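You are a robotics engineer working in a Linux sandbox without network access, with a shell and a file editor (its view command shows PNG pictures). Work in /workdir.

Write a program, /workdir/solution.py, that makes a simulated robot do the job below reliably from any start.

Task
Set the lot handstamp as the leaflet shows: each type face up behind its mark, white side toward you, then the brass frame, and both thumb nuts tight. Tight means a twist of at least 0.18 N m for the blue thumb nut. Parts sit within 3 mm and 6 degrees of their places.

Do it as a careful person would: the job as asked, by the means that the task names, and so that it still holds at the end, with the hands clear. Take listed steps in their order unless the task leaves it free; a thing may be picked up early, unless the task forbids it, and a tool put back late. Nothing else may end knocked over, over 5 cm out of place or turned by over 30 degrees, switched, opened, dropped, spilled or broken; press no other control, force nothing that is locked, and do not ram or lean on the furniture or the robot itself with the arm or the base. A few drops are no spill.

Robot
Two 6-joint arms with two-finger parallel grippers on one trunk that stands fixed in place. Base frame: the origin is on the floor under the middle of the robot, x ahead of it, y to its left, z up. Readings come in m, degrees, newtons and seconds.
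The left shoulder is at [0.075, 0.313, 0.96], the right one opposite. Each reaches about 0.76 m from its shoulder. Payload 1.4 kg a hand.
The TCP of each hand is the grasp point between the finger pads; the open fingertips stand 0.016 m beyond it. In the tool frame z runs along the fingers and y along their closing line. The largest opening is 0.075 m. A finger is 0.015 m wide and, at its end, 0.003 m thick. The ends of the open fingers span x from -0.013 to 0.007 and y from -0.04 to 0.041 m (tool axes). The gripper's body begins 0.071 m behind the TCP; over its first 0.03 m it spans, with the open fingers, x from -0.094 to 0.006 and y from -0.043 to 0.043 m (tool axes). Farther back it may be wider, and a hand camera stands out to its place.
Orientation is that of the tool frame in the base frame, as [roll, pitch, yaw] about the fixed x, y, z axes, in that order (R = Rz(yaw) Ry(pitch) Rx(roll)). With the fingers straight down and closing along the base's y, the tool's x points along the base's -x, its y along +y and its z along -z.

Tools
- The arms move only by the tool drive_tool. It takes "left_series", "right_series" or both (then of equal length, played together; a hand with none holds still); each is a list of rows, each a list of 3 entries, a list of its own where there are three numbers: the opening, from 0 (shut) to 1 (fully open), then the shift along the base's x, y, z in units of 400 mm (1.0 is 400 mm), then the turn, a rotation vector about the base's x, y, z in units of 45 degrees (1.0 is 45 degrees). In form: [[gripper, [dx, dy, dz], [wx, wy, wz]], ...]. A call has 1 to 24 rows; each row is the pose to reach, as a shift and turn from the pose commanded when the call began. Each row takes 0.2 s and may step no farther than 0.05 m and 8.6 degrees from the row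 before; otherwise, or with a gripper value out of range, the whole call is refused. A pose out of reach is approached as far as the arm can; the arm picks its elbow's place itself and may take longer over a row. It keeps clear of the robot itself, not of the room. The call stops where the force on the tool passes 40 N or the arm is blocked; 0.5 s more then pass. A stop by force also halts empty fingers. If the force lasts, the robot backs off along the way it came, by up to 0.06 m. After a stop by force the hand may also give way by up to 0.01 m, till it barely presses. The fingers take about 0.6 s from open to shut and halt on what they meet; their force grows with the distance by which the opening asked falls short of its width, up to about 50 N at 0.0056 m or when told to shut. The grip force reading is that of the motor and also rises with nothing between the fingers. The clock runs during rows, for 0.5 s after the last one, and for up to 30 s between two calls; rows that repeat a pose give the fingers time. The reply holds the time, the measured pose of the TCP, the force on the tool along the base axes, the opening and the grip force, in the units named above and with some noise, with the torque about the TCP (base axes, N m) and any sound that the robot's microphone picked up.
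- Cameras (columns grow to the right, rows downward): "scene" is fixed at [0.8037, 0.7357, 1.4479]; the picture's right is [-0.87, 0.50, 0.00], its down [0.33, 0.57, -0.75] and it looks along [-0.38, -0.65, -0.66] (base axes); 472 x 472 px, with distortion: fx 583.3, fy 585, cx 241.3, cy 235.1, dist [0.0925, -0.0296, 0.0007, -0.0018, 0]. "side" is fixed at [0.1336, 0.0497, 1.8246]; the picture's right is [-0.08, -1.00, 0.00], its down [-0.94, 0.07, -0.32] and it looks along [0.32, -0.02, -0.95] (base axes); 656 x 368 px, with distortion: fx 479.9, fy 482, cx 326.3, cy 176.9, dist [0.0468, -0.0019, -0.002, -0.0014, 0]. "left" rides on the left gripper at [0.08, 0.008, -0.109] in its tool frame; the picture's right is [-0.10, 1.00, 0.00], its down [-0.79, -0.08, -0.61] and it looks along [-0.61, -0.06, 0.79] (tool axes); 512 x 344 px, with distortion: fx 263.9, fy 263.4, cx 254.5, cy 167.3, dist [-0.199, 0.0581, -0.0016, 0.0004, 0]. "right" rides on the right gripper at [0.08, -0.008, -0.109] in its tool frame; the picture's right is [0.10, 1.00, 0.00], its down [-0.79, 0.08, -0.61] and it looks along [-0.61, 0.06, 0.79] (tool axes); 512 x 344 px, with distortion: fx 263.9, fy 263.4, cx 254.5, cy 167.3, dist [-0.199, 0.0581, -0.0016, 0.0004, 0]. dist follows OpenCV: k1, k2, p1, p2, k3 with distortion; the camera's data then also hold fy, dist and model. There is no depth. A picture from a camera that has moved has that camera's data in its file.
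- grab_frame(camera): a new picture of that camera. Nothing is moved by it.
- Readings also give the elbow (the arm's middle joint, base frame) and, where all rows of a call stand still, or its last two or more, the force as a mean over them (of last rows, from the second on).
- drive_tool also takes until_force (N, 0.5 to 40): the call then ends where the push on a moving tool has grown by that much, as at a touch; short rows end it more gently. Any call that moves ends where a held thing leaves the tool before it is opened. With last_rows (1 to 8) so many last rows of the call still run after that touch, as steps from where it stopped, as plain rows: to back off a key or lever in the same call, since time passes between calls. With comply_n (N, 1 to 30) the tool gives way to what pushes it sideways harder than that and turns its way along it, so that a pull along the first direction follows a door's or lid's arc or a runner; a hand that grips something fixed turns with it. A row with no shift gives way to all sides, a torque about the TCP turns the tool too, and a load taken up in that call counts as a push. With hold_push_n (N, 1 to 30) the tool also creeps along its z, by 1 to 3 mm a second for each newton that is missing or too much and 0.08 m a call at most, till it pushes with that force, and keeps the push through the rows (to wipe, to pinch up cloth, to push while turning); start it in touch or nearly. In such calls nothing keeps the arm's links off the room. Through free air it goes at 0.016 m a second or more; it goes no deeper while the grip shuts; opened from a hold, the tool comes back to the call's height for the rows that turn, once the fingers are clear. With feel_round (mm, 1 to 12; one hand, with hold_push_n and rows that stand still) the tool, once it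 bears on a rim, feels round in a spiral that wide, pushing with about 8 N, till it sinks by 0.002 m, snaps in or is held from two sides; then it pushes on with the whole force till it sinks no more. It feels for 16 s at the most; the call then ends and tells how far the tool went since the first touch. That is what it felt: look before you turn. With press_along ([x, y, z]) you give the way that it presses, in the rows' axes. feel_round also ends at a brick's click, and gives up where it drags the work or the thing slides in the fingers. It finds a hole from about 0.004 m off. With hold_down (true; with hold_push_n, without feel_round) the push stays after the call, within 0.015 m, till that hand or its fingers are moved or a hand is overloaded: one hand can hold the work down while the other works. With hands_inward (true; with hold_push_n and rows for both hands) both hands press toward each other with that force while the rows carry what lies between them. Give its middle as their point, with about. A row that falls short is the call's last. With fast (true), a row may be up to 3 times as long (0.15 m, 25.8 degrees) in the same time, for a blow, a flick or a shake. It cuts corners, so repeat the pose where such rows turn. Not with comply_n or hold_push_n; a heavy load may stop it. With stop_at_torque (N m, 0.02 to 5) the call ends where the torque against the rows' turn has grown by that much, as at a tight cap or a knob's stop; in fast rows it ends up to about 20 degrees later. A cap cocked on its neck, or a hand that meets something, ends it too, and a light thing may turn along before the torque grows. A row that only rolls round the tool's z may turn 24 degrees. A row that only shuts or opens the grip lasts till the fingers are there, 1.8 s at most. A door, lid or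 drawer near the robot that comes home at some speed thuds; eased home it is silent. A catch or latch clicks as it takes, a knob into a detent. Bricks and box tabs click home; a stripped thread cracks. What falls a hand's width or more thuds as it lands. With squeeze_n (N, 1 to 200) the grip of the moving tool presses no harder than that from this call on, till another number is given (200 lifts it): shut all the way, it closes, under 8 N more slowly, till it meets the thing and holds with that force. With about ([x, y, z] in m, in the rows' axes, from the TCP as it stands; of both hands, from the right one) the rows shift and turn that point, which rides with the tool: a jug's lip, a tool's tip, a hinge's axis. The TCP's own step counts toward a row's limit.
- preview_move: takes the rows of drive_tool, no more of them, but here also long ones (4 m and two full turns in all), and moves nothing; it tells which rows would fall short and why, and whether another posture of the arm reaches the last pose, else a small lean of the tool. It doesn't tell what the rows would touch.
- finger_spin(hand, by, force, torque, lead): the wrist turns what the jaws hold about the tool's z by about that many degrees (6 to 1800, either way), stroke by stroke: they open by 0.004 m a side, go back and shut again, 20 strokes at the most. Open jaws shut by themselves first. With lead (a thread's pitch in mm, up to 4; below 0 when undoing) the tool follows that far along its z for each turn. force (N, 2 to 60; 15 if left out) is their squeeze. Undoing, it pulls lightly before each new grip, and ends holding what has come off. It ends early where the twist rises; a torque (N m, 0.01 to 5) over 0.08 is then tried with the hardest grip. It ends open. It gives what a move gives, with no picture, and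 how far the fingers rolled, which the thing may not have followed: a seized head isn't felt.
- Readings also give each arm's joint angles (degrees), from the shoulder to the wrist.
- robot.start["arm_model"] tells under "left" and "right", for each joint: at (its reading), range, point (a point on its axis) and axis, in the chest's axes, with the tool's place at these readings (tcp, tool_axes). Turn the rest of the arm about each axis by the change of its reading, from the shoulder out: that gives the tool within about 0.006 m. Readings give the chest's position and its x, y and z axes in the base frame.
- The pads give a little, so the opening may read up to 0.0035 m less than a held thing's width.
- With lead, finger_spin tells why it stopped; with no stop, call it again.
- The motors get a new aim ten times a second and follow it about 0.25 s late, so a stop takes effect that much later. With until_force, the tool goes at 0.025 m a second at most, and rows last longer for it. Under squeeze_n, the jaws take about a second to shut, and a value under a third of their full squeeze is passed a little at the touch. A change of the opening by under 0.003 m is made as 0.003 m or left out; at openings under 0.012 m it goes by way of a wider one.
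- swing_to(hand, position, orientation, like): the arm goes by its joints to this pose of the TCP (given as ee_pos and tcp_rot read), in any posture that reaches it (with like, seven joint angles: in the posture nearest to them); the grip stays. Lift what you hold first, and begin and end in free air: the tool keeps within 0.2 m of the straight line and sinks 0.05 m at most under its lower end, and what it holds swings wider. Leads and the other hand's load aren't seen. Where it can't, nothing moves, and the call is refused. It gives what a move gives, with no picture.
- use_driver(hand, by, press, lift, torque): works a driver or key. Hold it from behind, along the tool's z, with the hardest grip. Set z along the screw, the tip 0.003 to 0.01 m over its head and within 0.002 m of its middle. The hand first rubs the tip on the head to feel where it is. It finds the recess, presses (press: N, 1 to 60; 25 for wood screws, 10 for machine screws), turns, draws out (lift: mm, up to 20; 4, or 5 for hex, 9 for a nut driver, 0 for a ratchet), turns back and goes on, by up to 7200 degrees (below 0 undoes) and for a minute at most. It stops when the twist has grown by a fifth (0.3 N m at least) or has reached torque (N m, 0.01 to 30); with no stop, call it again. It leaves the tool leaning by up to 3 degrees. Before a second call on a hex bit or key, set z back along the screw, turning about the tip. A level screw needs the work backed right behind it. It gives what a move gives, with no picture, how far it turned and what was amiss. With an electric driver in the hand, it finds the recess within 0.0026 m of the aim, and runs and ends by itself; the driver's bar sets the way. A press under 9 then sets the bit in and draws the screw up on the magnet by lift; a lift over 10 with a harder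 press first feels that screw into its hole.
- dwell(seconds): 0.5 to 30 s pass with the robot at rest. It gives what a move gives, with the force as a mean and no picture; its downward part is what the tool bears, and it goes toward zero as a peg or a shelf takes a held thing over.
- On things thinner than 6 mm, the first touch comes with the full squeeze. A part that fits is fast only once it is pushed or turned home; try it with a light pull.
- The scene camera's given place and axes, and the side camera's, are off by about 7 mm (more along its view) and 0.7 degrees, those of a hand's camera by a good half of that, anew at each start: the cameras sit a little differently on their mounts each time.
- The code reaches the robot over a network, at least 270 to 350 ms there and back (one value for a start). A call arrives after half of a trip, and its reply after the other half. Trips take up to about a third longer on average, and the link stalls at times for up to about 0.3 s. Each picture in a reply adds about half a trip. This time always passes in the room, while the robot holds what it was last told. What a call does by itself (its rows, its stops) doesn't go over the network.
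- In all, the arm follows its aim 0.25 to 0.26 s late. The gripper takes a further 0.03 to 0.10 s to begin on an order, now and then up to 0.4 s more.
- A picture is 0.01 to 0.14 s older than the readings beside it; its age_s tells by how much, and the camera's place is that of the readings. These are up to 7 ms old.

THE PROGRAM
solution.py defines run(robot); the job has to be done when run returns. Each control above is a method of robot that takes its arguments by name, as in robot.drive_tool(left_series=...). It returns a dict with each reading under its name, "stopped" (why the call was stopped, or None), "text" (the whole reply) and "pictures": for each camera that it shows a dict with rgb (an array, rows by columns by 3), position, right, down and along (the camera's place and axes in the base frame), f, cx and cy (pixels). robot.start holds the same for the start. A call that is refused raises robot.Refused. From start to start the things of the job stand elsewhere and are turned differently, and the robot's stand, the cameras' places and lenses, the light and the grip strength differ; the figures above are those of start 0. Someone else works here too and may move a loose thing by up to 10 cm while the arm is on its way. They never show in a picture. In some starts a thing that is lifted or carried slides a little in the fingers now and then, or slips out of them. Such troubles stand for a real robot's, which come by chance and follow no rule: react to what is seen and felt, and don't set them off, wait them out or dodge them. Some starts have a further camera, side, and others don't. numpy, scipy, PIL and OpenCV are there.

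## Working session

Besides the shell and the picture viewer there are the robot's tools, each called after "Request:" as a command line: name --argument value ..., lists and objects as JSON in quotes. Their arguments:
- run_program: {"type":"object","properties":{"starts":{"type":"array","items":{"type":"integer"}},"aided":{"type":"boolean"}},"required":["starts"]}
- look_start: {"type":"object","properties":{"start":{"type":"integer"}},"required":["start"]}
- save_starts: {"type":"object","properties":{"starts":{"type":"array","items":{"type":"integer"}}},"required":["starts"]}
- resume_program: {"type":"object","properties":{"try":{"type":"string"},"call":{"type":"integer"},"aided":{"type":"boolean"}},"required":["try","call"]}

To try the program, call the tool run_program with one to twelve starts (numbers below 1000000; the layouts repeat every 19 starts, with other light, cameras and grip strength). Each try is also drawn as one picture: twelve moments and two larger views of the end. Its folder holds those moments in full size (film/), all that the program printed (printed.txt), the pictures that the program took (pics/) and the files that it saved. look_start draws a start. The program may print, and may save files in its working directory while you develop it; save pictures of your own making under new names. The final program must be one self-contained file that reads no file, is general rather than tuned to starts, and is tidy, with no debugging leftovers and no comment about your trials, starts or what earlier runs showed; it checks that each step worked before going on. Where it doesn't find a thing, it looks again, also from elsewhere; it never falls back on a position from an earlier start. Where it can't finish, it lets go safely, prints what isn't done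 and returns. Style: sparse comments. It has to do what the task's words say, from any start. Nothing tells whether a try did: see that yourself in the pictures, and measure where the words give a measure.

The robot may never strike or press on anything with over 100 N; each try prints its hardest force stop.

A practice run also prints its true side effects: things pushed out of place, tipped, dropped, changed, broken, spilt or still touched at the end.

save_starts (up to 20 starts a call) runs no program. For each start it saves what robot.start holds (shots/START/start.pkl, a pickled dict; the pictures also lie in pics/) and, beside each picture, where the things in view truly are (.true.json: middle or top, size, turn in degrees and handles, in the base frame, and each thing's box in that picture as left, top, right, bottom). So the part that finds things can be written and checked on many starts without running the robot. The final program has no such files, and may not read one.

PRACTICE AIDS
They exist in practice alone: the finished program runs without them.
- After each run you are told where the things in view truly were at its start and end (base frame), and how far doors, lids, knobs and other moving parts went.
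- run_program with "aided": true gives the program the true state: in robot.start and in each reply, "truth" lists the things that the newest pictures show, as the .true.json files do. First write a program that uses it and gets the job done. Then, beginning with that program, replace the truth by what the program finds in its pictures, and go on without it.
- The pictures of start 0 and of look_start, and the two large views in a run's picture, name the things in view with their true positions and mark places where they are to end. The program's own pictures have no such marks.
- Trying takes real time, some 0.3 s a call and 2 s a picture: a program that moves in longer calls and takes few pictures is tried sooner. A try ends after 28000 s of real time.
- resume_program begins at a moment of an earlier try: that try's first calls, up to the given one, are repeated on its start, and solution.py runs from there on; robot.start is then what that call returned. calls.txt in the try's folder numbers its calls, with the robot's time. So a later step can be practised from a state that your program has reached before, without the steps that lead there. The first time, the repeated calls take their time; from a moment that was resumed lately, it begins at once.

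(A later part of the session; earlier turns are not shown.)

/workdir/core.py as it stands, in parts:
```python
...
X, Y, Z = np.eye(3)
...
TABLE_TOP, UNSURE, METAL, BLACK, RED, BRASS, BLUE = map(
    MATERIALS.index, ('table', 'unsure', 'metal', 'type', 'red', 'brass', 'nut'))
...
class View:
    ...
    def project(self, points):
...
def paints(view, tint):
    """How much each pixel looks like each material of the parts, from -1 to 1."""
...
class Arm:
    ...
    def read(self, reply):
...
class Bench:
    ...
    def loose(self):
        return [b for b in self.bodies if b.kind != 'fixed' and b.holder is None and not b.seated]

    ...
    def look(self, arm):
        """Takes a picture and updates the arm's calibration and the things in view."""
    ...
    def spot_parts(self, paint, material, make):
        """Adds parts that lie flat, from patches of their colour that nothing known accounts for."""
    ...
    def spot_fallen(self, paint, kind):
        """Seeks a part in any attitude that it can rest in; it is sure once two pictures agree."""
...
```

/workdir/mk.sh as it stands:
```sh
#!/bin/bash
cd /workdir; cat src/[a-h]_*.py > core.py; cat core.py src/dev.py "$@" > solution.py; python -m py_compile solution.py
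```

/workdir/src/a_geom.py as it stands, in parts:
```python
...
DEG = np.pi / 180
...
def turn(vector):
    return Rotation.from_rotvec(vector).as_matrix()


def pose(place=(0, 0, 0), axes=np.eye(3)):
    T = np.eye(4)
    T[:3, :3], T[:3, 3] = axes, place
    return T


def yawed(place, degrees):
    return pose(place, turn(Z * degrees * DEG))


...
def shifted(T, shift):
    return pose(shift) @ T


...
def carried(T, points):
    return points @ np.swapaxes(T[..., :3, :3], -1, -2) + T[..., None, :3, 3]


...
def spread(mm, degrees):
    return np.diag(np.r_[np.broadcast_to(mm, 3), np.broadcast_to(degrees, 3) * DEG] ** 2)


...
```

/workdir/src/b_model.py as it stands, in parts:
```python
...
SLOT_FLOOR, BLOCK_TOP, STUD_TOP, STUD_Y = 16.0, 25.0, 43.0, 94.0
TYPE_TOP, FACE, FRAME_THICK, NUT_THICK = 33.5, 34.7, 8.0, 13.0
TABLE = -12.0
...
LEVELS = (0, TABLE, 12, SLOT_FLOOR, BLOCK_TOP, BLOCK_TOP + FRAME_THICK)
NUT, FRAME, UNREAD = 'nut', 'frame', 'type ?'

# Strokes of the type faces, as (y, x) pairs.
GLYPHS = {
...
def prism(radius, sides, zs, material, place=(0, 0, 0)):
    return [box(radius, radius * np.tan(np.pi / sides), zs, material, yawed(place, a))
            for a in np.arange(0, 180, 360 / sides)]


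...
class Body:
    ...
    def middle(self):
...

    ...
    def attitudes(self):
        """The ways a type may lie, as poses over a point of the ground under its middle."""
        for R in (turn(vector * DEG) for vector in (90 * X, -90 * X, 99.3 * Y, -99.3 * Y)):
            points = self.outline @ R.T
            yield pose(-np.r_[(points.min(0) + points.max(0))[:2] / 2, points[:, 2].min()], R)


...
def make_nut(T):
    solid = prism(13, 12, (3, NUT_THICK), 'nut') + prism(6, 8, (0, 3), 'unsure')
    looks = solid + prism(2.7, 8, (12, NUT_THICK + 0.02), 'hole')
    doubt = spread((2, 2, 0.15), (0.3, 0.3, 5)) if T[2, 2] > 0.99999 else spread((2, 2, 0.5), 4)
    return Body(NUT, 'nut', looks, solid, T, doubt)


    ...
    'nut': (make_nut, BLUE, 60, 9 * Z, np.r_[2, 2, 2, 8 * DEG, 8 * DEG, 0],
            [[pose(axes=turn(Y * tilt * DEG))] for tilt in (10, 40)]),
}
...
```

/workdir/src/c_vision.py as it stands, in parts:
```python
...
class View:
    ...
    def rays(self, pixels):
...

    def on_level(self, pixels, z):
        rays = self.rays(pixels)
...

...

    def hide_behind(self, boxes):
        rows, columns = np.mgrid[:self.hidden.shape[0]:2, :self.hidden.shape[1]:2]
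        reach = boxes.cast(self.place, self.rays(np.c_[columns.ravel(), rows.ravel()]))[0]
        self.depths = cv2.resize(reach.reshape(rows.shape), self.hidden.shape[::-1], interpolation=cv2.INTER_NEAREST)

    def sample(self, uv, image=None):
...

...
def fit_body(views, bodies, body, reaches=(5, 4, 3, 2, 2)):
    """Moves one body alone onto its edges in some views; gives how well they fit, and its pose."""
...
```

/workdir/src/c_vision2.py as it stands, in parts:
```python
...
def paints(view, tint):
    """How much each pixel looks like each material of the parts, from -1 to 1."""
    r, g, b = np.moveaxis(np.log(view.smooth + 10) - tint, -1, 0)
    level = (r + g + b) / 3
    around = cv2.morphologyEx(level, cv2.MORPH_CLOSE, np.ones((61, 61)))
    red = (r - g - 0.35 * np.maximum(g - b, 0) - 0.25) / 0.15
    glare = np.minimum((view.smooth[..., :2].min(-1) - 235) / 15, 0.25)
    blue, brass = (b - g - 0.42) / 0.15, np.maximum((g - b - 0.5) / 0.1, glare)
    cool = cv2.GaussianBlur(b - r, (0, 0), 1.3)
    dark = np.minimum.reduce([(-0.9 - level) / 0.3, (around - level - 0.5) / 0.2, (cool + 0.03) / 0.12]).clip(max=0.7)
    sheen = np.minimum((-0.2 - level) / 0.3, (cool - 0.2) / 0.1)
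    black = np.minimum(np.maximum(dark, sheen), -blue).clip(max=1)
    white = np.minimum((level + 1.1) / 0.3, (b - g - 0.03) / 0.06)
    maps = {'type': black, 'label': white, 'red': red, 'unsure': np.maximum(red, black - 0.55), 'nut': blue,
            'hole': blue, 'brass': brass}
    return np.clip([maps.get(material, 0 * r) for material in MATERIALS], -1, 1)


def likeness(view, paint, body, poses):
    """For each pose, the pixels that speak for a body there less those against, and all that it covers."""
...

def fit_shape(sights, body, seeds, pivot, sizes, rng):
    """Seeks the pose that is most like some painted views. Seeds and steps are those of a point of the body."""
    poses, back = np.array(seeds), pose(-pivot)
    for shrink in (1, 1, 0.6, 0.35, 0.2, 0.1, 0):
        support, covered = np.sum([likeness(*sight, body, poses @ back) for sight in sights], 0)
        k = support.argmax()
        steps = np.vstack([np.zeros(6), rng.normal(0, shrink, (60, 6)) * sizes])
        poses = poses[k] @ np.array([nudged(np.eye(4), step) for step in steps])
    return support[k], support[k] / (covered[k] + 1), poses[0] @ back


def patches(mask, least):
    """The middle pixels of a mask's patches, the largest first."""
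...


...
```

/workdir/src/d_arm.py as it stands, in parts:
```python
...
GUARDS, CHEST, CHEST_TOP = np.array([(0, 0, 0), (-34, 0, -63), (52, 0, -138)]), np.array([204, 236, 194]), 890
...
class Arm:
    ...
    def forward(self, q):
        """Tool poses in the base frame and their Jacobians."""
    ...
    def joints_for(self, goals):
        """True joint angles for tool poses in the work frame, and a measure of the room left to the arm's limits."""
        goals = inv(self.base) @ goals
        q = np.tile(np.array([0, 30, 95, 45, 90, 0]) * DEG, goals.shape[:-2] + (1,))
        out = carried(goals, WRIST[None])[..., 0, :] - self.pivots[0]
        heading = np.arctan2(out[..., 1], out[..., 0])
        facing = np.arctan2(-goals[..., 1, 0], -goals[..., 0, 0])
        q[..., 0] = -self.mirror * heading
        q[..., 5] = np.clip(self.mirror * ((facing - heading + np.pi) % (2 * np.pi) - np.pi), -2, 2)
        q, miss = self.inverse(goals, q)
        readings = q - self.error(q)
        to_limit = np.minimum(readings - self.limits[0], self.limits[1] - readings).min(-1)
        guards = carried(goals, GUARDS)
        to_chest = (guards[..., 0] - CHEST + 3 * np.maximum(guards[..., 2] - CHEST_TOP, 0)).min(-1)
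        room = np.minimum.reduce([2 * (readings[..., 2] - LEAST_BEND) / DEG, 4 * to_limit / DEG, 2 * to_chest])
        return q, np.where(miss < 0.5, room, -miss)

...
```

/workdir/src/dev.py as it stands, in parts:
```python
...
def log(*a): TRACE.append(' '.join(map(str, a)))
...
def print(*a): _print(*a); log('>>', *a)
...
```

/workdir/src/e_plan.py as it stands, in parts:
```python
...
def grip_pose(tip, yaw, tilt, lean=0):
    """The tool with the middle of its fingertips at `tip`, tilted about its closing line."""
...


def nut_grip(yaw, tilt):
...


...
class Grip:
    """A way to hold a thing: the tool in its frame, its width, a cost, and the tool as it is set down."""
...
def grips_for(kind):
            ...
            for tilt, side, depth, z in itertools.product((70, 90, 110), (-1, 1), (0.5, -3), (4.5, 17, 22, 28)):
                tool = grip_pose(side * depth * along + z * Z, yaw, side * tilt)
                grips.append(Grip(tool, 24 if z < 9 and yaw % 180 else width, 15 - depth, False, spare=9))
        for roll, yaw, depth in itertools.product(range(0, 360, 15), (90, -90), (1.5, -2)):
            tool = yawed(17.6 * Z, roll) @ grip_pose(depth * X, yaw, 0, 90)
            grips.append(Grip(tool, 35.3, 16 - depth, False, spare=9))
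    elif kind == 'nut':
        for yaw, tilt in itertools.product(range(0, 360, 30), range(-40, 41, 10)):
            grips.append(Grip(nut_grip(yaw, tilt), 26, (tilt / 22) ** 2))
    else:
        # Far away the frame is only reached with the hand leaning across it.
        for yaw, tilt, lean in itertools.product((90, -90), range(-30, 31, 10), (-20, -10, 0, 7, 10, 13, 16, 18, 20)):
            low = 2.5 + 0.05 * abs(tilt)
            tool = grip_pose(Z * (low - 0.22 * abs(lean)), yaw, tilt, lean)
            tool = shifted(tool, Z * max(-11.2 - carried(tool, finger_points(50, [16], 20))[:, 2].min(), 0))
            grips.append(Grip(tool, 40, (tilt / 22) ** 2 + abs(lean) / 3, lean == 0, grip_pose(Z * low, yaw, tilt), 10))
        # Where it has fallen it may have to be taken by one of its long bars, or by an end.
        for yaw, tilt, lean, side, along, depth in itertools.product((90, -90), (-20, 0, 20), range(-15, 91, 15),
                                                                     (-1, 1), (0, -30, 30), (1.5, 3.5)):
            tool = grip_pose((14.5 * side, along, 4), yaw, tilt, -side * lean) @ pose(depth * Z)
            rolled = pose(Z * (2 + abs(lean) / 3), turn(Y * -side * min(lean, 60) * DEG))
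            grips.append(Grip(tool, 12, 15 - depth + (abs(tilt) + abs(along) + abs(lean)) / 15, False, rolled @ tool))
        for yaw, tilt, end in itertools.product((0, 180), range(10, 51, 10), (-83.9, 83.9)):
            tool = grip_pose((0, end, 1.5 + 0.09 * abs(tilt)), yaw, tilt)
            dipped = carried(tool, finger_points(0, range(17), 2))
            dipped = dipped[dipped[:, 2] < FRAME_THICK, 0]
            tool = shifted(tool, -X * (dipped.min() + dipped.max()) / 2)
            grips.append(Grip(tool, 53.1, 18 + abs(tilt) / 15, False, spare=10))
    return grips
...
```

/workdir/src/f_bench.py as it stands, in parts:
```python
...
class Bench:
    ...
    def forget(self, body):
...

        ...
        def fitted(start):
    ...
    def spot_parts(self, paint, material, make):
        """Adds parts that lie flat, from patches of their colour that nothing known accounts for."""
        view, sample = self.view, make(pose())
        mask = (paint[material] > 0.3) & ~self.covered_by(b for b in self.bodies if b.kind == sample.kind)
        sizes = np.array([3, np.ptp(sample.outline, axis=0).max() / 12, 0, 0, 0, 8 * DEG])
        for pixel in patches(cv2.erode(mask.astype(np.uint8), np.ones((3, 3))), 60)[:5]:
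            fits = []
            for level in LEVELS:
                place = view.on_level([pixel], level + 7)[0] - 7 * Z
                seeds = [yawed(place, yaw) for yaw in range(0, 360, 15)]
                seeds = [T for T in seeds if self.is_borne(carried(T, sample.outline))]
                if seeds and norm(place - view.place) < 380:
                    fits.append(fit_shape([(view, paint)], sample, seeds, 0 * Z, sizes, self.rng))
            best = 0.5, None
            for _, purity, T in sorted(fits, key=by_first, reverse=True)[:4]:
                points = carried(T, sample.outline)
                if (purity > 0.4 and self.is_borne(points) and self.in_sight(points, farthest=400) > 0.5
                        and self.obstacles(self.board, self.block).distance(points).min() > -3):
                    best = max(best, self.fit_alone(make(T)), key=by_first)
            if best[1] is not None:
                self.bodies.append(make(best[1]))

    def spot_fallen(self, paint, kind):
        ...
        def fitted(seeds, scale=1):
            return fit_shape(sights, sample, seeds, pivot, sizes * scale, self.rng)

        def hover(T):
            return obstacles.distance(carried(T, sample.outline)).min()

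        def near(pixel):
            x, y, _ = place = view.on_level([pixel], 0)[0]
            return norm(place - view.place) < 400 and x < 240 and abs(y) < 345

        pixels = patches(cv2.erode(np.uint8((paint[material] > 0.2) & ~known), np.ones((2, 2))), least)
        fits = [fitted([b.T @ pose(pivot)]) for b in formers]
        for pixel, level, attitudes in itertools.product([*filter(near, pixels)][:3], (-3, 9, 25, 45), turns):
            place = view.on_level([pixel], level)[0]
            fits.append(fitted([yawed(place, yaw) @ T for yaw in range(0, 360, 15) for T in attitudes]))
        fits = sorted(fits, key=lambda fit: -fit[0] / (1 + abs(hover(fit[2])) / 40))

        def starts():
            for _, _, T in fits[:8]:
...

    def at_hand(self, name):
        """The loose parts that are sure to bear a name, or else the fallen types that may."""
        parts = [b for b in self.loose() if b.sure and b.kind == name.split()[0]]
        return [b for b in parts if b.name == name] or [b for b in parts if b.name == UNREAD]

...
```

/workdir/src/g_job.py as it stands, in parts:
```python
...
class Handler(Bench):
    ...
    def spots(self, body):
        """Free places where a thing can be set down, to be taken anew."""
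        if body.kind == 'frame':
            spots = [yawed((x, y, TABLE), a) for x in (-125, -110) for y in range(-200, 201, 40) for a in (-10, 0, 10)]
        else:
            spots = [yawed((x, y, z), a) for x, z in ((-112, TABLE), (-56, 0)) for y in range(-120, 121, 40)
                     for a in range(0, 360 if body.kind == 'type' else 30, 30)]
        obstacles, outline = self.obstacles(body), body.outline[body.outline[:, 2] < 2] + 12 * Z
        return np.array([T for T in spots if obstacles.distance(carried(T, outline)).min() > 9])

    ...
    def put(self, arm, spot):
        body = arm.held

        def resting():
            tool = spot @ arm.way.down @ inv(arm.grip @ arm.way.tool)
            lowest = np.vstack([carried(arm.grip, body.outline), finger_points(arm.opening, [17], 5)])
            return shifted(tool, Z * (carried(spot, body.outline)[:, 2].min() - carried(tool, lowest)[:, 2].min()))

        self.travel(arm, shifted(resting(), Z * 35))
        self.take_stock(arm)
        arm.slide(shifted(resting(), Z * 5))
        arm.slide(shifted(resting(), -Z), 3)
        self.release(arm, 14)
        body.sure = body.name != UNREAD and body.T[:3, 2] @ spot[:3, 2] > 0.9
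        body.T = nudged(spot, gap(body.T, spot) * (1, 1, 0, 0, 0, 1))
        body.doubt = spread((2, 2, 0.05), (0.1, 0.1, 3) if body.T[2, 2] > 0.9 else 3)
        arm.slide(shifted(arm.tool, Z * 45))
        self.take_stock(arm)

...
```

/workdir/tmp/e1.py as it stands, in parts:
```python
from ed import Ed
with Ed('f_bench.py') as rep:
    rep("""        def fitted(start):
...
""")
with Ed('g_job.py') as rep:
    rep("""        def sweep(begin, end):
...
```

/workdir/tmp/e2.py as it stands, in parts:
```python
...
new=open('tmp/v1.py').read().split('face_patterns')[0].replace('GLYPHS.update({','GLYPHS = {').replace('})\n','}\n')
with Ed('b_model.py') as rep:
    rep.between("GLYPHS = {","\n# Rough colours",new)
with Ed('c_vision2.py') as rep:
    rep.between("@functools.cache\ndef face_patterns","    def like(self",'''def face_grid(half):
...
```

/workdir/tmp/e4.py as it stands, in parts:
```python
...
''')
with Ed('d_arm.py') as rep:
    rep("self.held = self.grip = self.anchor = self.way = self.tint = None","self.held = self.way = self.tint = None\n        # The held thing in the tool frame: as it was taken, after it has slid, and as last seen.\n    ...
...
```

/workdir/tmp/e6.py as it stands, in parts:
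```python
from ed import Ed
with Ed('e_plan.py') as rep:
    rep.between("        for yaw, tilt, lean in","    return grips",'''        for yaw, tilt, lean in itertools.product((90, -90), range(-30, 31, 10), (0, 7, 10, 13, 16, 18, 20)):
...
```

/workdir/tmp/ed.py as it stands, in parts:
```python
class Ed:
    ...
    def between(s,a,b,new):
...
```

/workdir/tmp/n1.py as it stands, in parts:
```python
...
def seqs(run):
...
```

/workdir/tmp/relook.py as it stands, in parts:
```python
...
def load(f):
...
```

View /workdir/tmp/v.png

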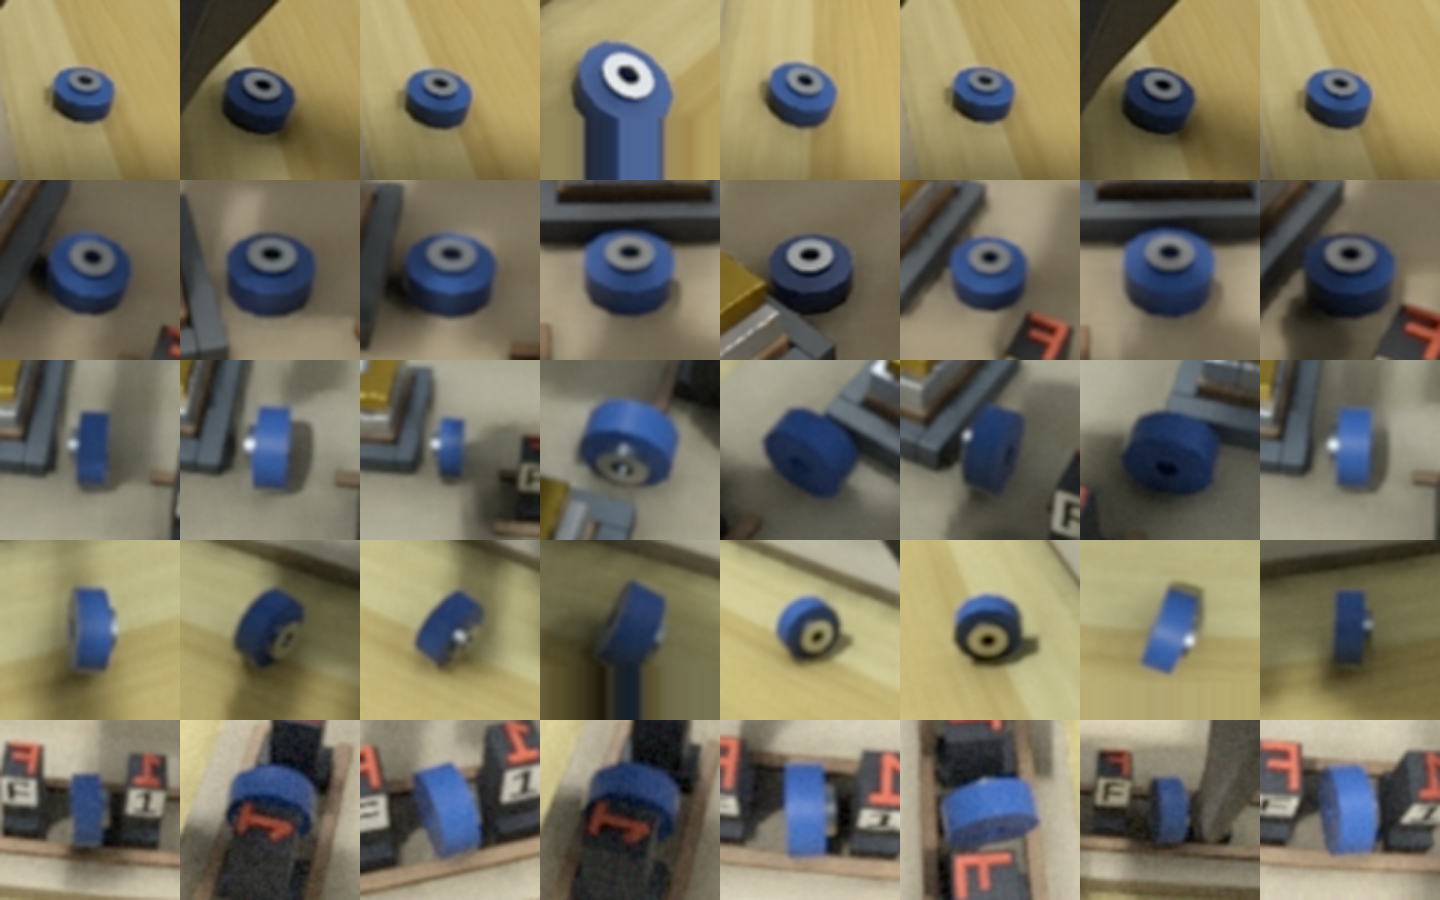

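```bash
cd /workdir; cp -r src tmp/src_bak_0630; cat > tmp/ed1.py <<'E'
from ed import Ed
with Ed('b_model.py') as rep:
    rep('''        """The ways a type may lie, as poses over a point of the ground under its middle."""
        for R in (turn(vector * DEG) for vector in (90 * X, -90 * X, 99.3 * Y, -99.3 * Y)):
''','''        """The ways it may lie when it has fallen over, as poses over a point of the ground under its middle."""
        turns = {'type': (90 * X, -90 * X, 99.3 * Y, -99.3 * Y), 'nut': (90 * Y, 180 * Y), 'frame': (90 * Y,)}
        for R in (turn(vector * DEG) for vector in turns[self.kind]):
''')
    rep('''prism(6, 8, (0, 3), 'unsure')
    looks = solid + prism(2.7, 8, (12, NUT_THICK + 0.02), 'hole')
''','''prism(6, 8, (0, 3), 'unsure')
    looks = solid + prism(2.7, 8, (12, NUT_THICK + 0.02), 'hole') + prism(6, 8, (-0.1, 0.1), 'metal')
''')
    rep("for tilt in (10, 40)]),","for tilt in (15, 55, 125, 165)]),")
with Ed('c_vision.py') as rep:
    rep('''    def hide_behind(self, boxes):
        rows, columns = np.mgrid[:self.hidden.shape[0]:2, :self.hidden.shape[1]:2]
        reach = boxes.cast(self.place, self.rays(np.c_[columns.ravel(), rows.ravel()]))[0]
        self.depths = cv2.resize(reach.reshape(rows.shape), self.hidden.shape[::-1], interpolation=cv2.INTER_NEAREST)
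''','''    def mapped(self, function, step):
        """A picture of some function of the pixels, worked out on a coarser grid."""
        rows, columns = np.mgrid[:self.hidden.shape[0]:step, :self.hidden.shape[1]:step]
        values = np.float32(function(np.c_[columns.ravel(), rows.ravel()]))
        return cv2.resize(values.reshape(rows.shape), self.hidden.shape[::-1], interpolation=cv2.INTER_NEAREST)

    def hide_behind(self, boxes):
        self.depths = self.mapped(lambda pixels: boxes.cast(self.place, self.rays(pixels))[0], 2)
''')
with Ed('c_vision2.py') as rep:
    rep('''    dark = np.minimum.reduce([(-0.9 - level) / 0.3, (around - level - 0.5) / 0.2, (cool + 0.03) / 0.12]).clip(max=0.7)
    sheen = np.minimum((-0.2 - level) / 0.3, (cool - 0.2) / 0.1)
    black = np.minimum(np.maximum(dark, sheen), -blue).clip(max=1)
    white = np.minimum((level + 1.1) / 0.3, (b - g - 0.03) / 0.06)
''','''    # The table's yellow falls on the flanks of what lies on it.
    cast = 0.25 * view.mapped(lambda pixels: view.on_level(pixels, TABLE)[:, 0] < -72, 4)
    dark = np.minimum.reduce([(-0.9 - level) / 0.3, (around - level - 0.5) / 0.2, (cool + cast + 0.03) / 0.12])
    sheen = np.minimum((-0.2 - level) / 0.3, (cool - 0.2) / 0.1)
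    black = np.minimum(np.maximum(dark.clip(max=0.7), sheen), -blue).clip(max=1)
    white = np.minimum((level + 1.1) / 0.3, (b - g + cast - 0.03) / 0.06)
''')
    rep("'hole': blue, 'brass': brass}","'hole': blue, 'metal': -blue, 'brass': brass}")
    rep('''def fit_shape(sights, body, seeds, pivot, sizes, rng):
    """Seeks the pose that is most like some painted views. Seeds and steps are those of a point of the body."""
    poses, back = np.array(seeds), pose(-pivot)
''','''def fit_shape(sights, body, seeds, back, sizes, rng):
    """Seeks the pose that is most like some painted views. `back` is the body's pose in the seeds' frame."""
    poses = np.array(seeds)
''')
with Ed('f_bench.py') as rep:
    rep("fit_shape([(view, paint)], sample, seeds, 0 * Z, sizes, self.rng)","fit_shape([(view, paint)], sample, seeds, pose(), sizes, self.rng)")
    rep("return fit_shape(sights, sample, seeds, pivot, sizes * scale, self.rng)","return fit_shape(sights, sample, seeds, pose(-pivot), sizes * scale, self.rng)")
    rep.between("        pixels = patches(cv2.erode(np.uint8((paint[material] > 0.2) & ~known)","    def at_hand(",'''        pixels = [*filter(near, patches(cv2.erode(np.uint8((paint[material] > 0.2) & ~known), np.ones((2, 2))), least))][:3]
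        fits, flat_fits = [fitted([b.T @ pose(pivot)]) for b in formers], []
        for pixel, level, attitudes in itertools.product(pixels, (-3, 9, 25, 45), turns):
            place = view.on_level([pixel], level)[0]
            fits.append(fitted([yawed(place, yaw) @ T for yaw in range(0, 360, 15) for T in attitudes]))
        fits = sorted(fits, key=lambda fit: -fit[0] / (1 + abs(hover(fit[2])) / 40))
        for pixel, level, T in itertools.product(pixels, (0, TABLE, BLOCK_TOP), list(sample.attitudes())):
            place = view.on_level([pixel], level + 9)[0] - 9 * Z
            seeds = [yawed(place, yaw) @ pose(shift * X) for yaw in range(0, 360, 15) for shift in (-6, 0, 6)]
            if abs(hover(seeds[1] @ T)) < 8:
                flat_fits.append(fit_shape(sights, sample, seeds, T, sizes * (1, 1, 0, 0, 0, 1), self.rng))
        flat_fits = [fit for fit in sorted(flat_fits, key=by_first, reverse=True) if abs(hover(fit[2])) < 1.5]

        def starts():
            for _, _, T in flat_fits[:4]:
                yield T, True
            for _, _, T in fits[:8]:
                yield fitted([T @ pose(pivot)], 0.5)[2], False
            for roll in (-20, -10, 10, 20, -6, 6) if best[1] and kind == 'frame' else ():
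                yield best[1].T @ pose(FRAME_THICK * Z, turn(Y * roll * DEG)) @ pose(-FRAME_THICK * Z), False

        for T, flat in starts():
            body = make(T)
            body.doubt = 4 * ON_GROUND if flat else spread(4, 8)
            for reaches in ((8, 6, 5, 4), (5, 4, 3), (3, 2, 2))[kind != 'frame':]:
                share, body.T = fit_body([v for v, _ in sights], others, body, reaches)
            (support,), (covered,) = np.sum([likeness(*sight, body, body.T[None]) for sight in sights], 0)
            free = hover(body.T)
            if support > 0.4 * covered and -9 < free < 16:
                merit = share + 0.6 * support / max(fits[0][0], 1) - min(abs(free), 5) / 40 + 0.1 * flat
                best = max(best, (merit, body, free, flat), key=by_first)
        self.merit = best[0]
        if best[1]:
            merit, body, free, flat = best
            body = make(body.T if flat else shifted(body.T, -free * (free < 3) * Z))
            body.doubt = ON_GROUND if flat else body.doubt
            for former in formers:
                apart = norm(carried(body.T, body.outline)[:, None] - carried(former.T, body.outline), axis=-1)
                body.sure |= apart.min(1).max() < 6 and merit > 1.05
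                self.forget(former)
            self.bodies.append(body)
            self.sights = sights

''')
with Ed('b_model.py') as rep:
    rep("NUT, FRAME, UNREAD = 'nut', 'frame', 'type ?'\n","NUT, FRAME, UNREAD = 'nut', 'frame', 'type ?'\nON_GROUND = spread((2, 2, 0.05), (0.1, 0.1, 3))\n")
with Ed('g_job.py') as rep:
    rep("body.doubt = spread((2, 2, 0.05), (0.1, 0.1, 3) if body.T[2, 2] > 0.9 else 3)","body.doubt = ON_GROUND")
    rep("for a in range(0, 360 if body.kind == 'type' else 30, 30)]","for a in range(0, 360, 30)]")
with Ed('d_arm.py') as rep:
    rep("guards = carried(goals, GUARDS)","guards = carried(self.forward(readings)[0], GUARDS)")
with Ed('e_plan.py') as rep:
    rep('''            grips.append(Grip(nut_grip(yaw, tilt), 26, (tilt / 22) ** 2))
''','''            grips.append(Grip(nut_grip(yaw, tilt), 26, (tilt / 22) ** 2))
        # A nut on its edge is let go tipped and rights itself; one that lies upside down is first stood on its edge.
        for yaw, side, tilt, tipped in itertools.product(range(0, 360, 30), (-1, 1), range(50, 181, 10), (15, 30, 45, 90)):
            tool = grip_pose(8 * Z, yaw, side * tilt) @ pose(4 * Z)
            if tilt > 120:
                tool = pose(NUT_THICK * Z, turn(Y * np.pi)) @ nut_grip(yaw, side * (tilt - 180))
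            down = grip_pose((9.5 + tipped / 15) * Z, 0, side * (tilt - tipped)) @ pose(4 * Z)
            if abs(tilt - tipped) <= 50:
                grips.append(Grip(tool, 26, 8 + tipped / 10, False, down, 12))
        for roll, yaw in itertools.product(range(0, 360, 15), (90, -90)):
            tool = yawed(6.5 * Z, roll) @ grip_pose(2 * X, yaw, 0, 90)
            grips.append(Grip(tool, NUT_THICK, 19, False, grip_pose(12 * Z, 0, 0), 10))
''')
E
PYTHONPATH=tmp python tmp/ed1.py; ./mk.sh; cat tmp/ed.py; sed -n 1,88p src/a_geom.py
```

```text
class Ed:
    def __init__(s,p): s.p='/workdir/src/'+p; s.s=open(s.p).read()
    def __enter__(s): return s
    def __call__(s,a,b):
        assert s.s.count(a)==1,(s.s.count(a),a)
        s.s=s.s.replace(a,b)
    def between(s,a,b,new):
        i=s.s.index(a); j=s.s.index(b,i+1); s.s=s.s[:i]+new+s.s[j:]
    def __exit__(s,t,*a):
        if t is None: open(s.p,'w').write(s.s)
"""Sets the lot handstamp: eight types, the brass frame and two thumb nuts.

Lengths are in mm. The work frame lies on the stamp board under the middle of
the block, with x away from the robot, y to its left and z up.
"""
import collections
import contextlib
import dataclasses
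import functools
import itertools
import operator

import cv2
import numpy as np
from numpy.linalg import inv, norm, solve
from scipy.optimize import linear_sum_assignment
from scipy.spatial.transform import Rotation

DEG = np.pi / 180
X, Y, Z = np.eye(3)
by_first = operator.itemgetter(0)


class Trouble(Exception):
    """A step did not work and has to be begun anew."""


class Unseen(Trouble):
    """A picture could not be made out."""


# ---------------------------------------------------------------- geometry

def turn(vector):
    return Rotation.from_rotvec(vector).as_matrix()


def pose(place=(0, 0, 0), axes=np.eye(3)):
    T = np.eye(4)
    T[:3, :3], T[:3, 3] = axes, place
    return T


def yawed(place, degrees):
    return pose(place, turn(Z * degrees * DEG))


def yaw_of(T):
    return np.arctan2(T[..., 1, 0], T[..., 0, 0]) / DEG


def shifted(T, shift):
    return pose(shift) @ T


def nudged(T, step):
    """T after a shift and a turn about its own origin, both in outer axes."""
    return pose(T[:3, 3] + step[:3], turn(step[3:]) @ T[:3, :3])


def gap(A, B):
    """The step that nudges B into A."""
    R = A[..., :3, :3] @ np.swapaxes(B[..., :3, :3], -1, -2)
    angle = Rotation.from_matrix(R.reshape(-1, 3, 3)).as_rotvec().reshape(R.shape[:-1])
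    return np.concatenate([A[..., :3, 3] - B[..., :3, 3], angle], -1)


def carried(T, points):
    return points @ np.swapaxes(T[..., :3, :3], -1, -2) + T[..., None, :3, 3]


def skew(v):
    return np.cross(np.eye(3), v)


def lever(arm):
    """Maps a step of one point to the step of a point rigidly `arm` away."""
    return np.block([[np.eye(3), -skew(arm)], [np.zeros((3, 3)), np.eye(3)]])


def spread(mm, degrees):
    return np.diag(np.r_[np.broadcast_to(mm, 3), np.broadcast_to(degrees, 3) * DEG] ** 2)


def unit(v):
    return v / (norm(v, axis=-1, keepdims=True) + 1e-12)
```

```bash
cd /workdir; PYTHONPATH=tmp python - <<'E'
from ed import Ed
with Ed('e_plan.py') as rep:
    rep("for yaw, side, tilt, tipped in itertools.product(range(0, 360, 30), (-1, 1), range(50, 181, 10), (15, 30, 45, 90)):","for yaw, side, tilt, tipped in itertools.product(range(0, 360, 30), (-1, 1), range(50, 181, 10),\n                                                         (15, 30, 45, 90, 180)):")
    rep("grip_pose((9.5 + tipped / 15) * Z, 0,","grip_pose((9.5 + min(tipped, 60) / 15) * Z, 0,")
E
./mk.sh; cat > tmp/n2.py <<'E'
exec(open('/workdir/tmp/n1.py').read().rsplit('if __name__',1)[0])
ims=[]
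for run in sys.argv[1:]:
    for c,t,ks in seqs(run):
        prev=[];sights=[];res=[];t0=time.time();row=[]
        for k in ks[:8]:
            j,arm,p=load(f'{run}/{k}.pkl'); j.bodies=[b for b in j.bodies if not(b.kind=='nut' and norm(b.middle-c)<30)]; j.look(arm); pa=paints(j.view,arm.tint)
            n=len(j.bodies); j.spot_parts(pa,BLUE,make_nut); false=[b for b in j.bodies[n:] if norm(b.middle-c)<30]; j.bodies=[b for b in j.bodies if b not in false]
            j.bodies+=prev; j.sights=sights
            j.spot_fallen(pa,'nut'); old=prev; prev=[b for b in j.loose() if b.kind=='nut' and norm(b.middle-c)<30]; sights=j.sights
            v=j.view; u=v.project(c[None])[0]
            im=cv2.resize(cv2.getRectSubPix((255*(v.rgb[:,:,::-1]/255)**.7).astype(np.uint8),(90,90),tuple(u)),None,fx=2,fy=2,interpolation=cv2.INTER_CUBIC)
            if not prev or prev==old: res.append('-')
            else:
                b=prev[0]; res.append('%.0f/%.0f(%.2f)%s'%(norm(carried(b.T,6.5*Z[None])[0]-c),np.degrees(np.arccos(b.T[2,2].clip(-1,1)))-t,j.merit,'!'*int(b.sure)+'F'*len(false)))
                a=np.arange(13)*30*DEG+15*DEG
                for r,z in ((13.4,3),(13.4,13),(6,0)):
                    cv2.polylines(im,[((v.project(carried(b.T,np.c_[r*np.cos(a),r*np.sin(a),0*a+z]))-u+45)*2*16).astype(np.int32)-8],False,(0,0,255) if r<7 else (0,255,0) if b.sure else (0,255,255),1,cv2.LINE_AA,4)
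                if b.sure: prev=[];sights=[]
            row.append(im[::-1,::-1])
        ims.append(np.hstack(row+[row[0]*0]*(8-len(row))))
        print(run[5:8],ks[0],c,t,' '.join(res),'%.0fs'%(time.time()-t0),flush=True)
cv2.imwrite('tmp/v2.png',np.vstack(ims))
E
export OMP_NUM_THREADS=1 OPENBLAS_NUM_THREADS=1; python tmp/n2.py runs/057_start222 runs/060_start25[048] > tmp/a.txt 2>&1 & python tmp/b3.py runs/060_start252 runs/060_start250 runs/060_start258 runs/060_start262 2>&1 | cut -c1-200; wait; cat tmp/a.txt
```

```text
060 k029 9 [-142.  233.   -2.] 100 4/-7(1.26) 1/-1(1.43) 12s
060 k043 9 [-111.    2.   -2.] 100 4/-10(1.57) 1/-0(1.25) 1/-0(1.16)! - 1/-1(1.21) 1/-1(1.35)! 1/-1(1.59) 32s
060 k098 7 [-190.  131.   -5.] 90 15/-34(0.82) - 1/-0(1.08) 1/0(1.17)! 4/9(0.98) 1/0(1.37) 1/0(1.30)! 17/-46(0.97) 54s
060 k031 O [-113.  -10.   -5.] 90 0/0(1.65) 0/0(1.65)! 6s
060 k039 O [-60.   0.   7.] 90 2/0(1.59) 4s
060 k067 T [-59. -56.   7.] 90 2/-1(1.47) 1/0(1.56)! 11s
060 k105 2 [  9. 172.  11.] 103 1/-4(1.62) 1/-4(1.32)! 1/-4(1.59) 17s
060 k114 2 [-113.  -39.   -2.] 100 2/-1(1.70) 2/-0(1.37)! 8/-18(1.18) 8s
060 k145 9 [-190.   75.   -5.] 90 1/-3(1.46) 1/0(1.34)! 1/0(1.21) 1/0(1.40)! 20/68(1.14) 1/0(1.18) 2/3(1.26)! 1/-0(1.29) 39s
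060 k264 9 [-184.   78.   -5.] 90 10/21(1.03) 1/-2(1.27) 2/3(1.08)! 17s
060 k077 7 [-148.  240.   -5.] 90 2/-0(1.13) 2/-0(1.34)! 1/0(1.52) 1/0(1.38)! 1/-0(1.58) 1/-0(1.59)! 1/-0(1.58) 27s
060 k086 7 [-120.  286.   -5.] 90 - 16/44(1.07) 1/0(1.40) 1/0(1.31)! 1/-0(1.35) 1/-0(1.45)! 24s
060 k126 T [  13. -236.   10.] 100 - 1/-1(1.23) 1/-1(1.40)! 1/-1(1.61) 20s
060 k015 3 [  8. 191.  11.] 104 1/-5(1.47) 1/3(1.34)! - - - - 1/-5(1.48) 1/-5(1.41)! 39s
057 k264 [-113.   12.   -6.] 180 14/-71(1.25) 13/-72(1.08)! 4/-0(1.28) 2/-0(1.50)! 9/-80(1.29) 17s
060 k350 [  -4. -140.    6.] 180 1/-0(1.47) 1/-0(1.43)! 1/-0(1.36) 1/-0(1.37)! 5/-82(1.42) 1/-0(1.52) 1/-0(1.49)! 1/-0(1.38) 22s
060 k195 [ -27. -136.   12.] 90 11/5(1.19) 1/0(1.35) 1/0(1.28)! 4/-55(0.96) 1/0(1.40) 1/0(1.39)! 1/0(1.32)F 1/-0(1.42)! 25s
060 k251 [-118.   -6.    0.] 90 - - - - - - 2/-0(1.35) 2/2(1.37)! 15s
060 k215 [ -48. -198.   12.] 90 14/-26(0.97) 1/-82(1.01) 1/0(1.17)F 2/2(1.32)! 1/0(1.09) 1/0(1.08)! 10/-46(1.10) 3/0(1.09)F 18s
```

View /workdir/tmp/v2.png

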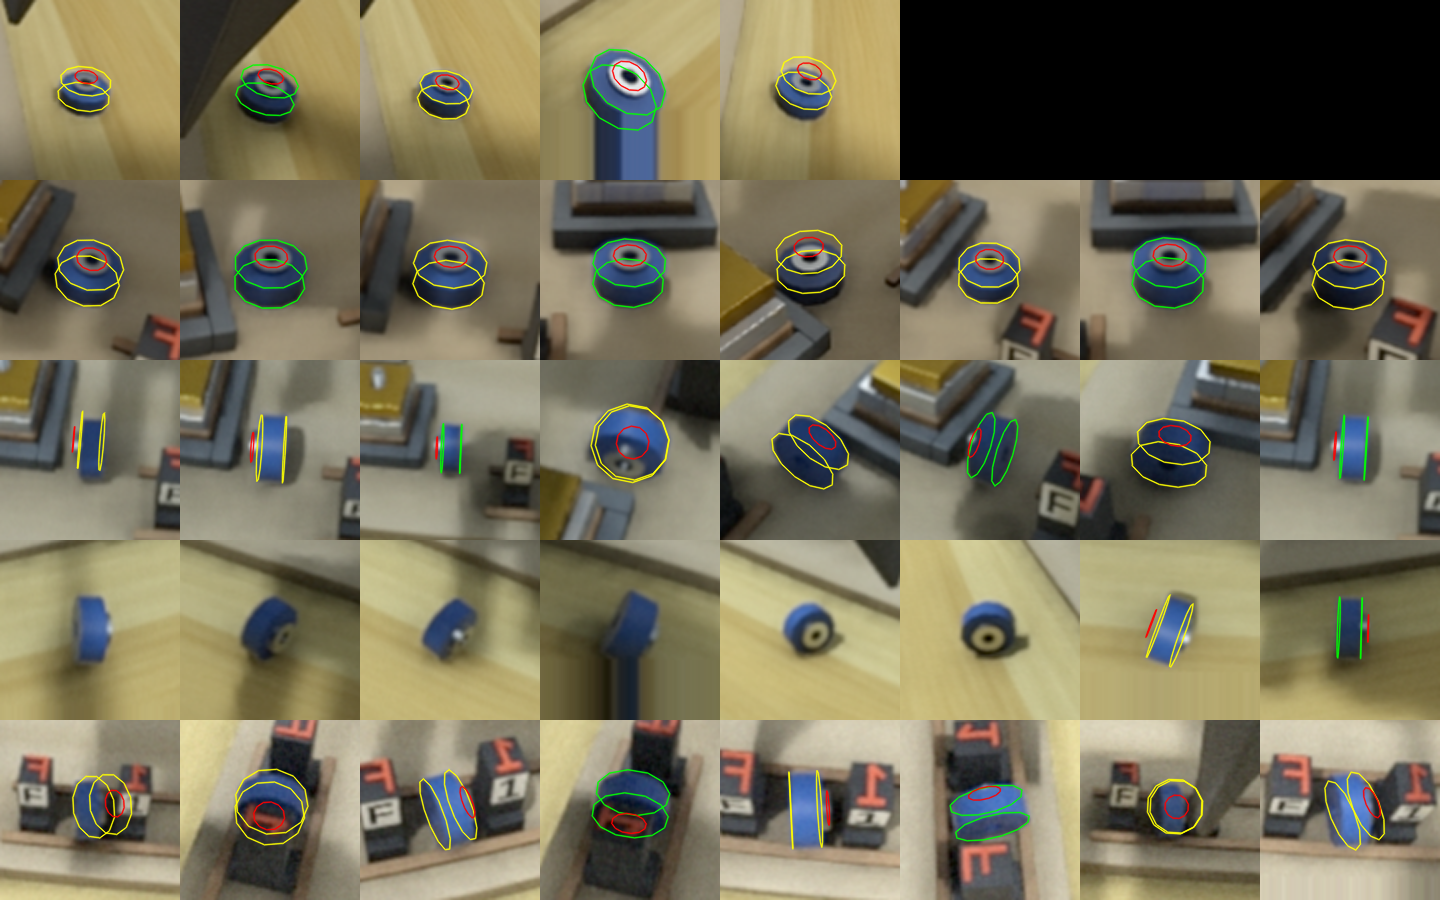

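```bash
cd /workdir; cat > tmp/n3.py <<'E'
exec(open('/workdir/tmp/n1.py').read().rsplit('if __name__',1)[0])
ims=[]
for run in sys.argv[1:]:
    for c,t,ks in seqs(run):
        row=[]
        for k in ks[:4]:
            j,arm,p=load(f'{run}/{k}.pkl'); j.look(arm); v=j.view; pa=paints(v,arm.tint); u=v.project(c[None])[0]
            L=np.log(v.smooth+10)-arm.tint
            a=(255*(v.rgb[:,:,::-1]/255)**.7).astype(np.uint8); bg=L[...,2]-L[...,1]; br=L[...,2]-L[...,0]
            b=(np.dstack([(pa[BLUE]+1)/2,pa[BLACK].clip(0),0*bg])*255).astype(np.uint8)
            row+=[cv2.resize(cv2.getRectSubPix(x,(60,60),tuple(u))[::-1,::-1],None,fx=3,fy=3,interpolation=0) for x in (a,b)]
            x,y=np.round(u).astype(int); w=np.s_[max(y-9,0):y+10,x-9:x+10]
            print(run[-3:],k,'b-g',np.percentile(bg[w],(5,20,40,60,90)).round(2)*100,'b-r',np.percentile(br[w],(5,20,40,60,90)).round(2)*100,[ (b.name,b.T[:3,3]) for b in j.bodies if b.kind=='nut'])
        ims.append(np.hstack(row))
cv2.imwrite('tmp/v2.png',np.vstack(ims))
E
python tmp/n3.py runs/057_start222 runs/060_start25[048]
```

```text
222 k264 b-g [-21.  28.  38.  66.  85.] b-r [-27.  43.  54.  99. 144.] [('nut', array([-3.6, 94.3, 49.9]))]
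222 k285 b-g [24. 27. 38. 65. 78.] b-r [ 32.  42.  55. 100. 122.] [('nut', array([-7.7, 88.8,  0. ]))]
222 k287 b-g [14. 30. 45. 73. 86.] b-r [ 15.  46.  66. 118. 142.] [('nut', array([-2.3, 77. , 40.3]))]
222 k289 b-g [25. 25. 31. 71. 77.] b-r [ 36.  37.  45. 109. 121.] []
250 k350 b-g [27. 29. 43. 82. 88.] b-r [ 40.  43.  63. 134. 148.] [('nut', array([ 0.2, 93.5, 33.6]))]
250 k351 b-g [26. 28. 40. 81. 87.] b-r [ 41.  44.  59. 127. 143.] [('nut', array([ 0.2, 93.5, 33.6])), ('nut', array([   2.2, -139.5,   10. ]))]
250 k352 b-g [27. 31. 47. 83. 89.] b-r [ 42.  46.  68. 135. 151.] [('nut', array([ 0.2, 93.4, 33.2])), ('nut', array([   1.9, -141.1,    4.6]))]
250 k353 b-g [24. 26. 44. 82. 86.] b-r [ 36.  39.  62. 131. 140.] [('nut', array([ 0.5, 93.6, 33.4])), ('nut', array([   0.9, -143.3,    3.3]))]
254 k195 b-g [ 4. 20. 53. 76. 82.] b-r [  6.  27.  76. 121. 134.] [('nut', array([-0.1, 93.6, 33.5]))]
254 k196 b-g [19. 40. 64. 73. 84.] b-r [ 26.  56.  98. 116. 143.] [('nut', array([-0.5, 93.9, 33.9]))]
254 k197 b-g [ 0.  6. 25. 55. 80.] b-r [  1.   8.  34.  79. 127.] [('nut', array([-0.5, 94. , 33.7]))]
254 k203 b-g [ 5. 17. 41. 72. 85.] b-r [  9.  25.  55. 110. 145.] [('nut', array([-0.4, 93.8, 33.3])), ('nut', array([ -25.7, -139.5,    0. ]))]
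254 k251 b-g [-0. 27. 60. 75. 83.] b-r [  3.  38.  91. 118. 137.] [('nut', array([-0. , 94.1, 32.9]))]
254 k252 b-g [-26.  -3.  49.  63.  77.] b-r [-29.  -0.  70.  98. 124.] [('nut', array([-0. , 94.1, 32.9]))]
254 k266 b-g [-17.  16.  49.  72.  81.] b-r [-18.  24.  71. 111. 128.] [('nut', array([-0. , 94.1, 32.9]))]
254 k269 b-g [ 7. 41. 61. 71. 76.] b-r [ 12.  60.  94. 113. 123.] [('nut', array([ 0. , 94.2, 32.8]))]
258 k215 b-g [ 5. 23. 52. 67. 81.] b-r [  6.  30.  75. 105. 130.] [('nut', array([ 0.1, 94.3, 33.5]))]
258 k216 b-g [-11.  -1.  21.  64.  84.] b-r [-94. -72.  -1.  92. 138.] [('nut', array([ 0.1, 94.3, 33.6])), ('nut', array([ -49.3, -208.6,   18.5]))]
258 k217 b-g [56. 70. 79. 81. 85.] b-r [ 79. 105. 130. 136. 146.] [('nut', array([ 0.1, 94.3, 33.6])), ('nut', array([ -49.7, -196.9,    5.6]))]
258 k218 b-g [-7.  5. 24. 43. 82.] b-r [-82. -59.  15.  65. 125.] [('nut', array([ 0.1, 94.3, 33.6])), ('nut', array([ -43.1, -197.5,    4.4]))]
```

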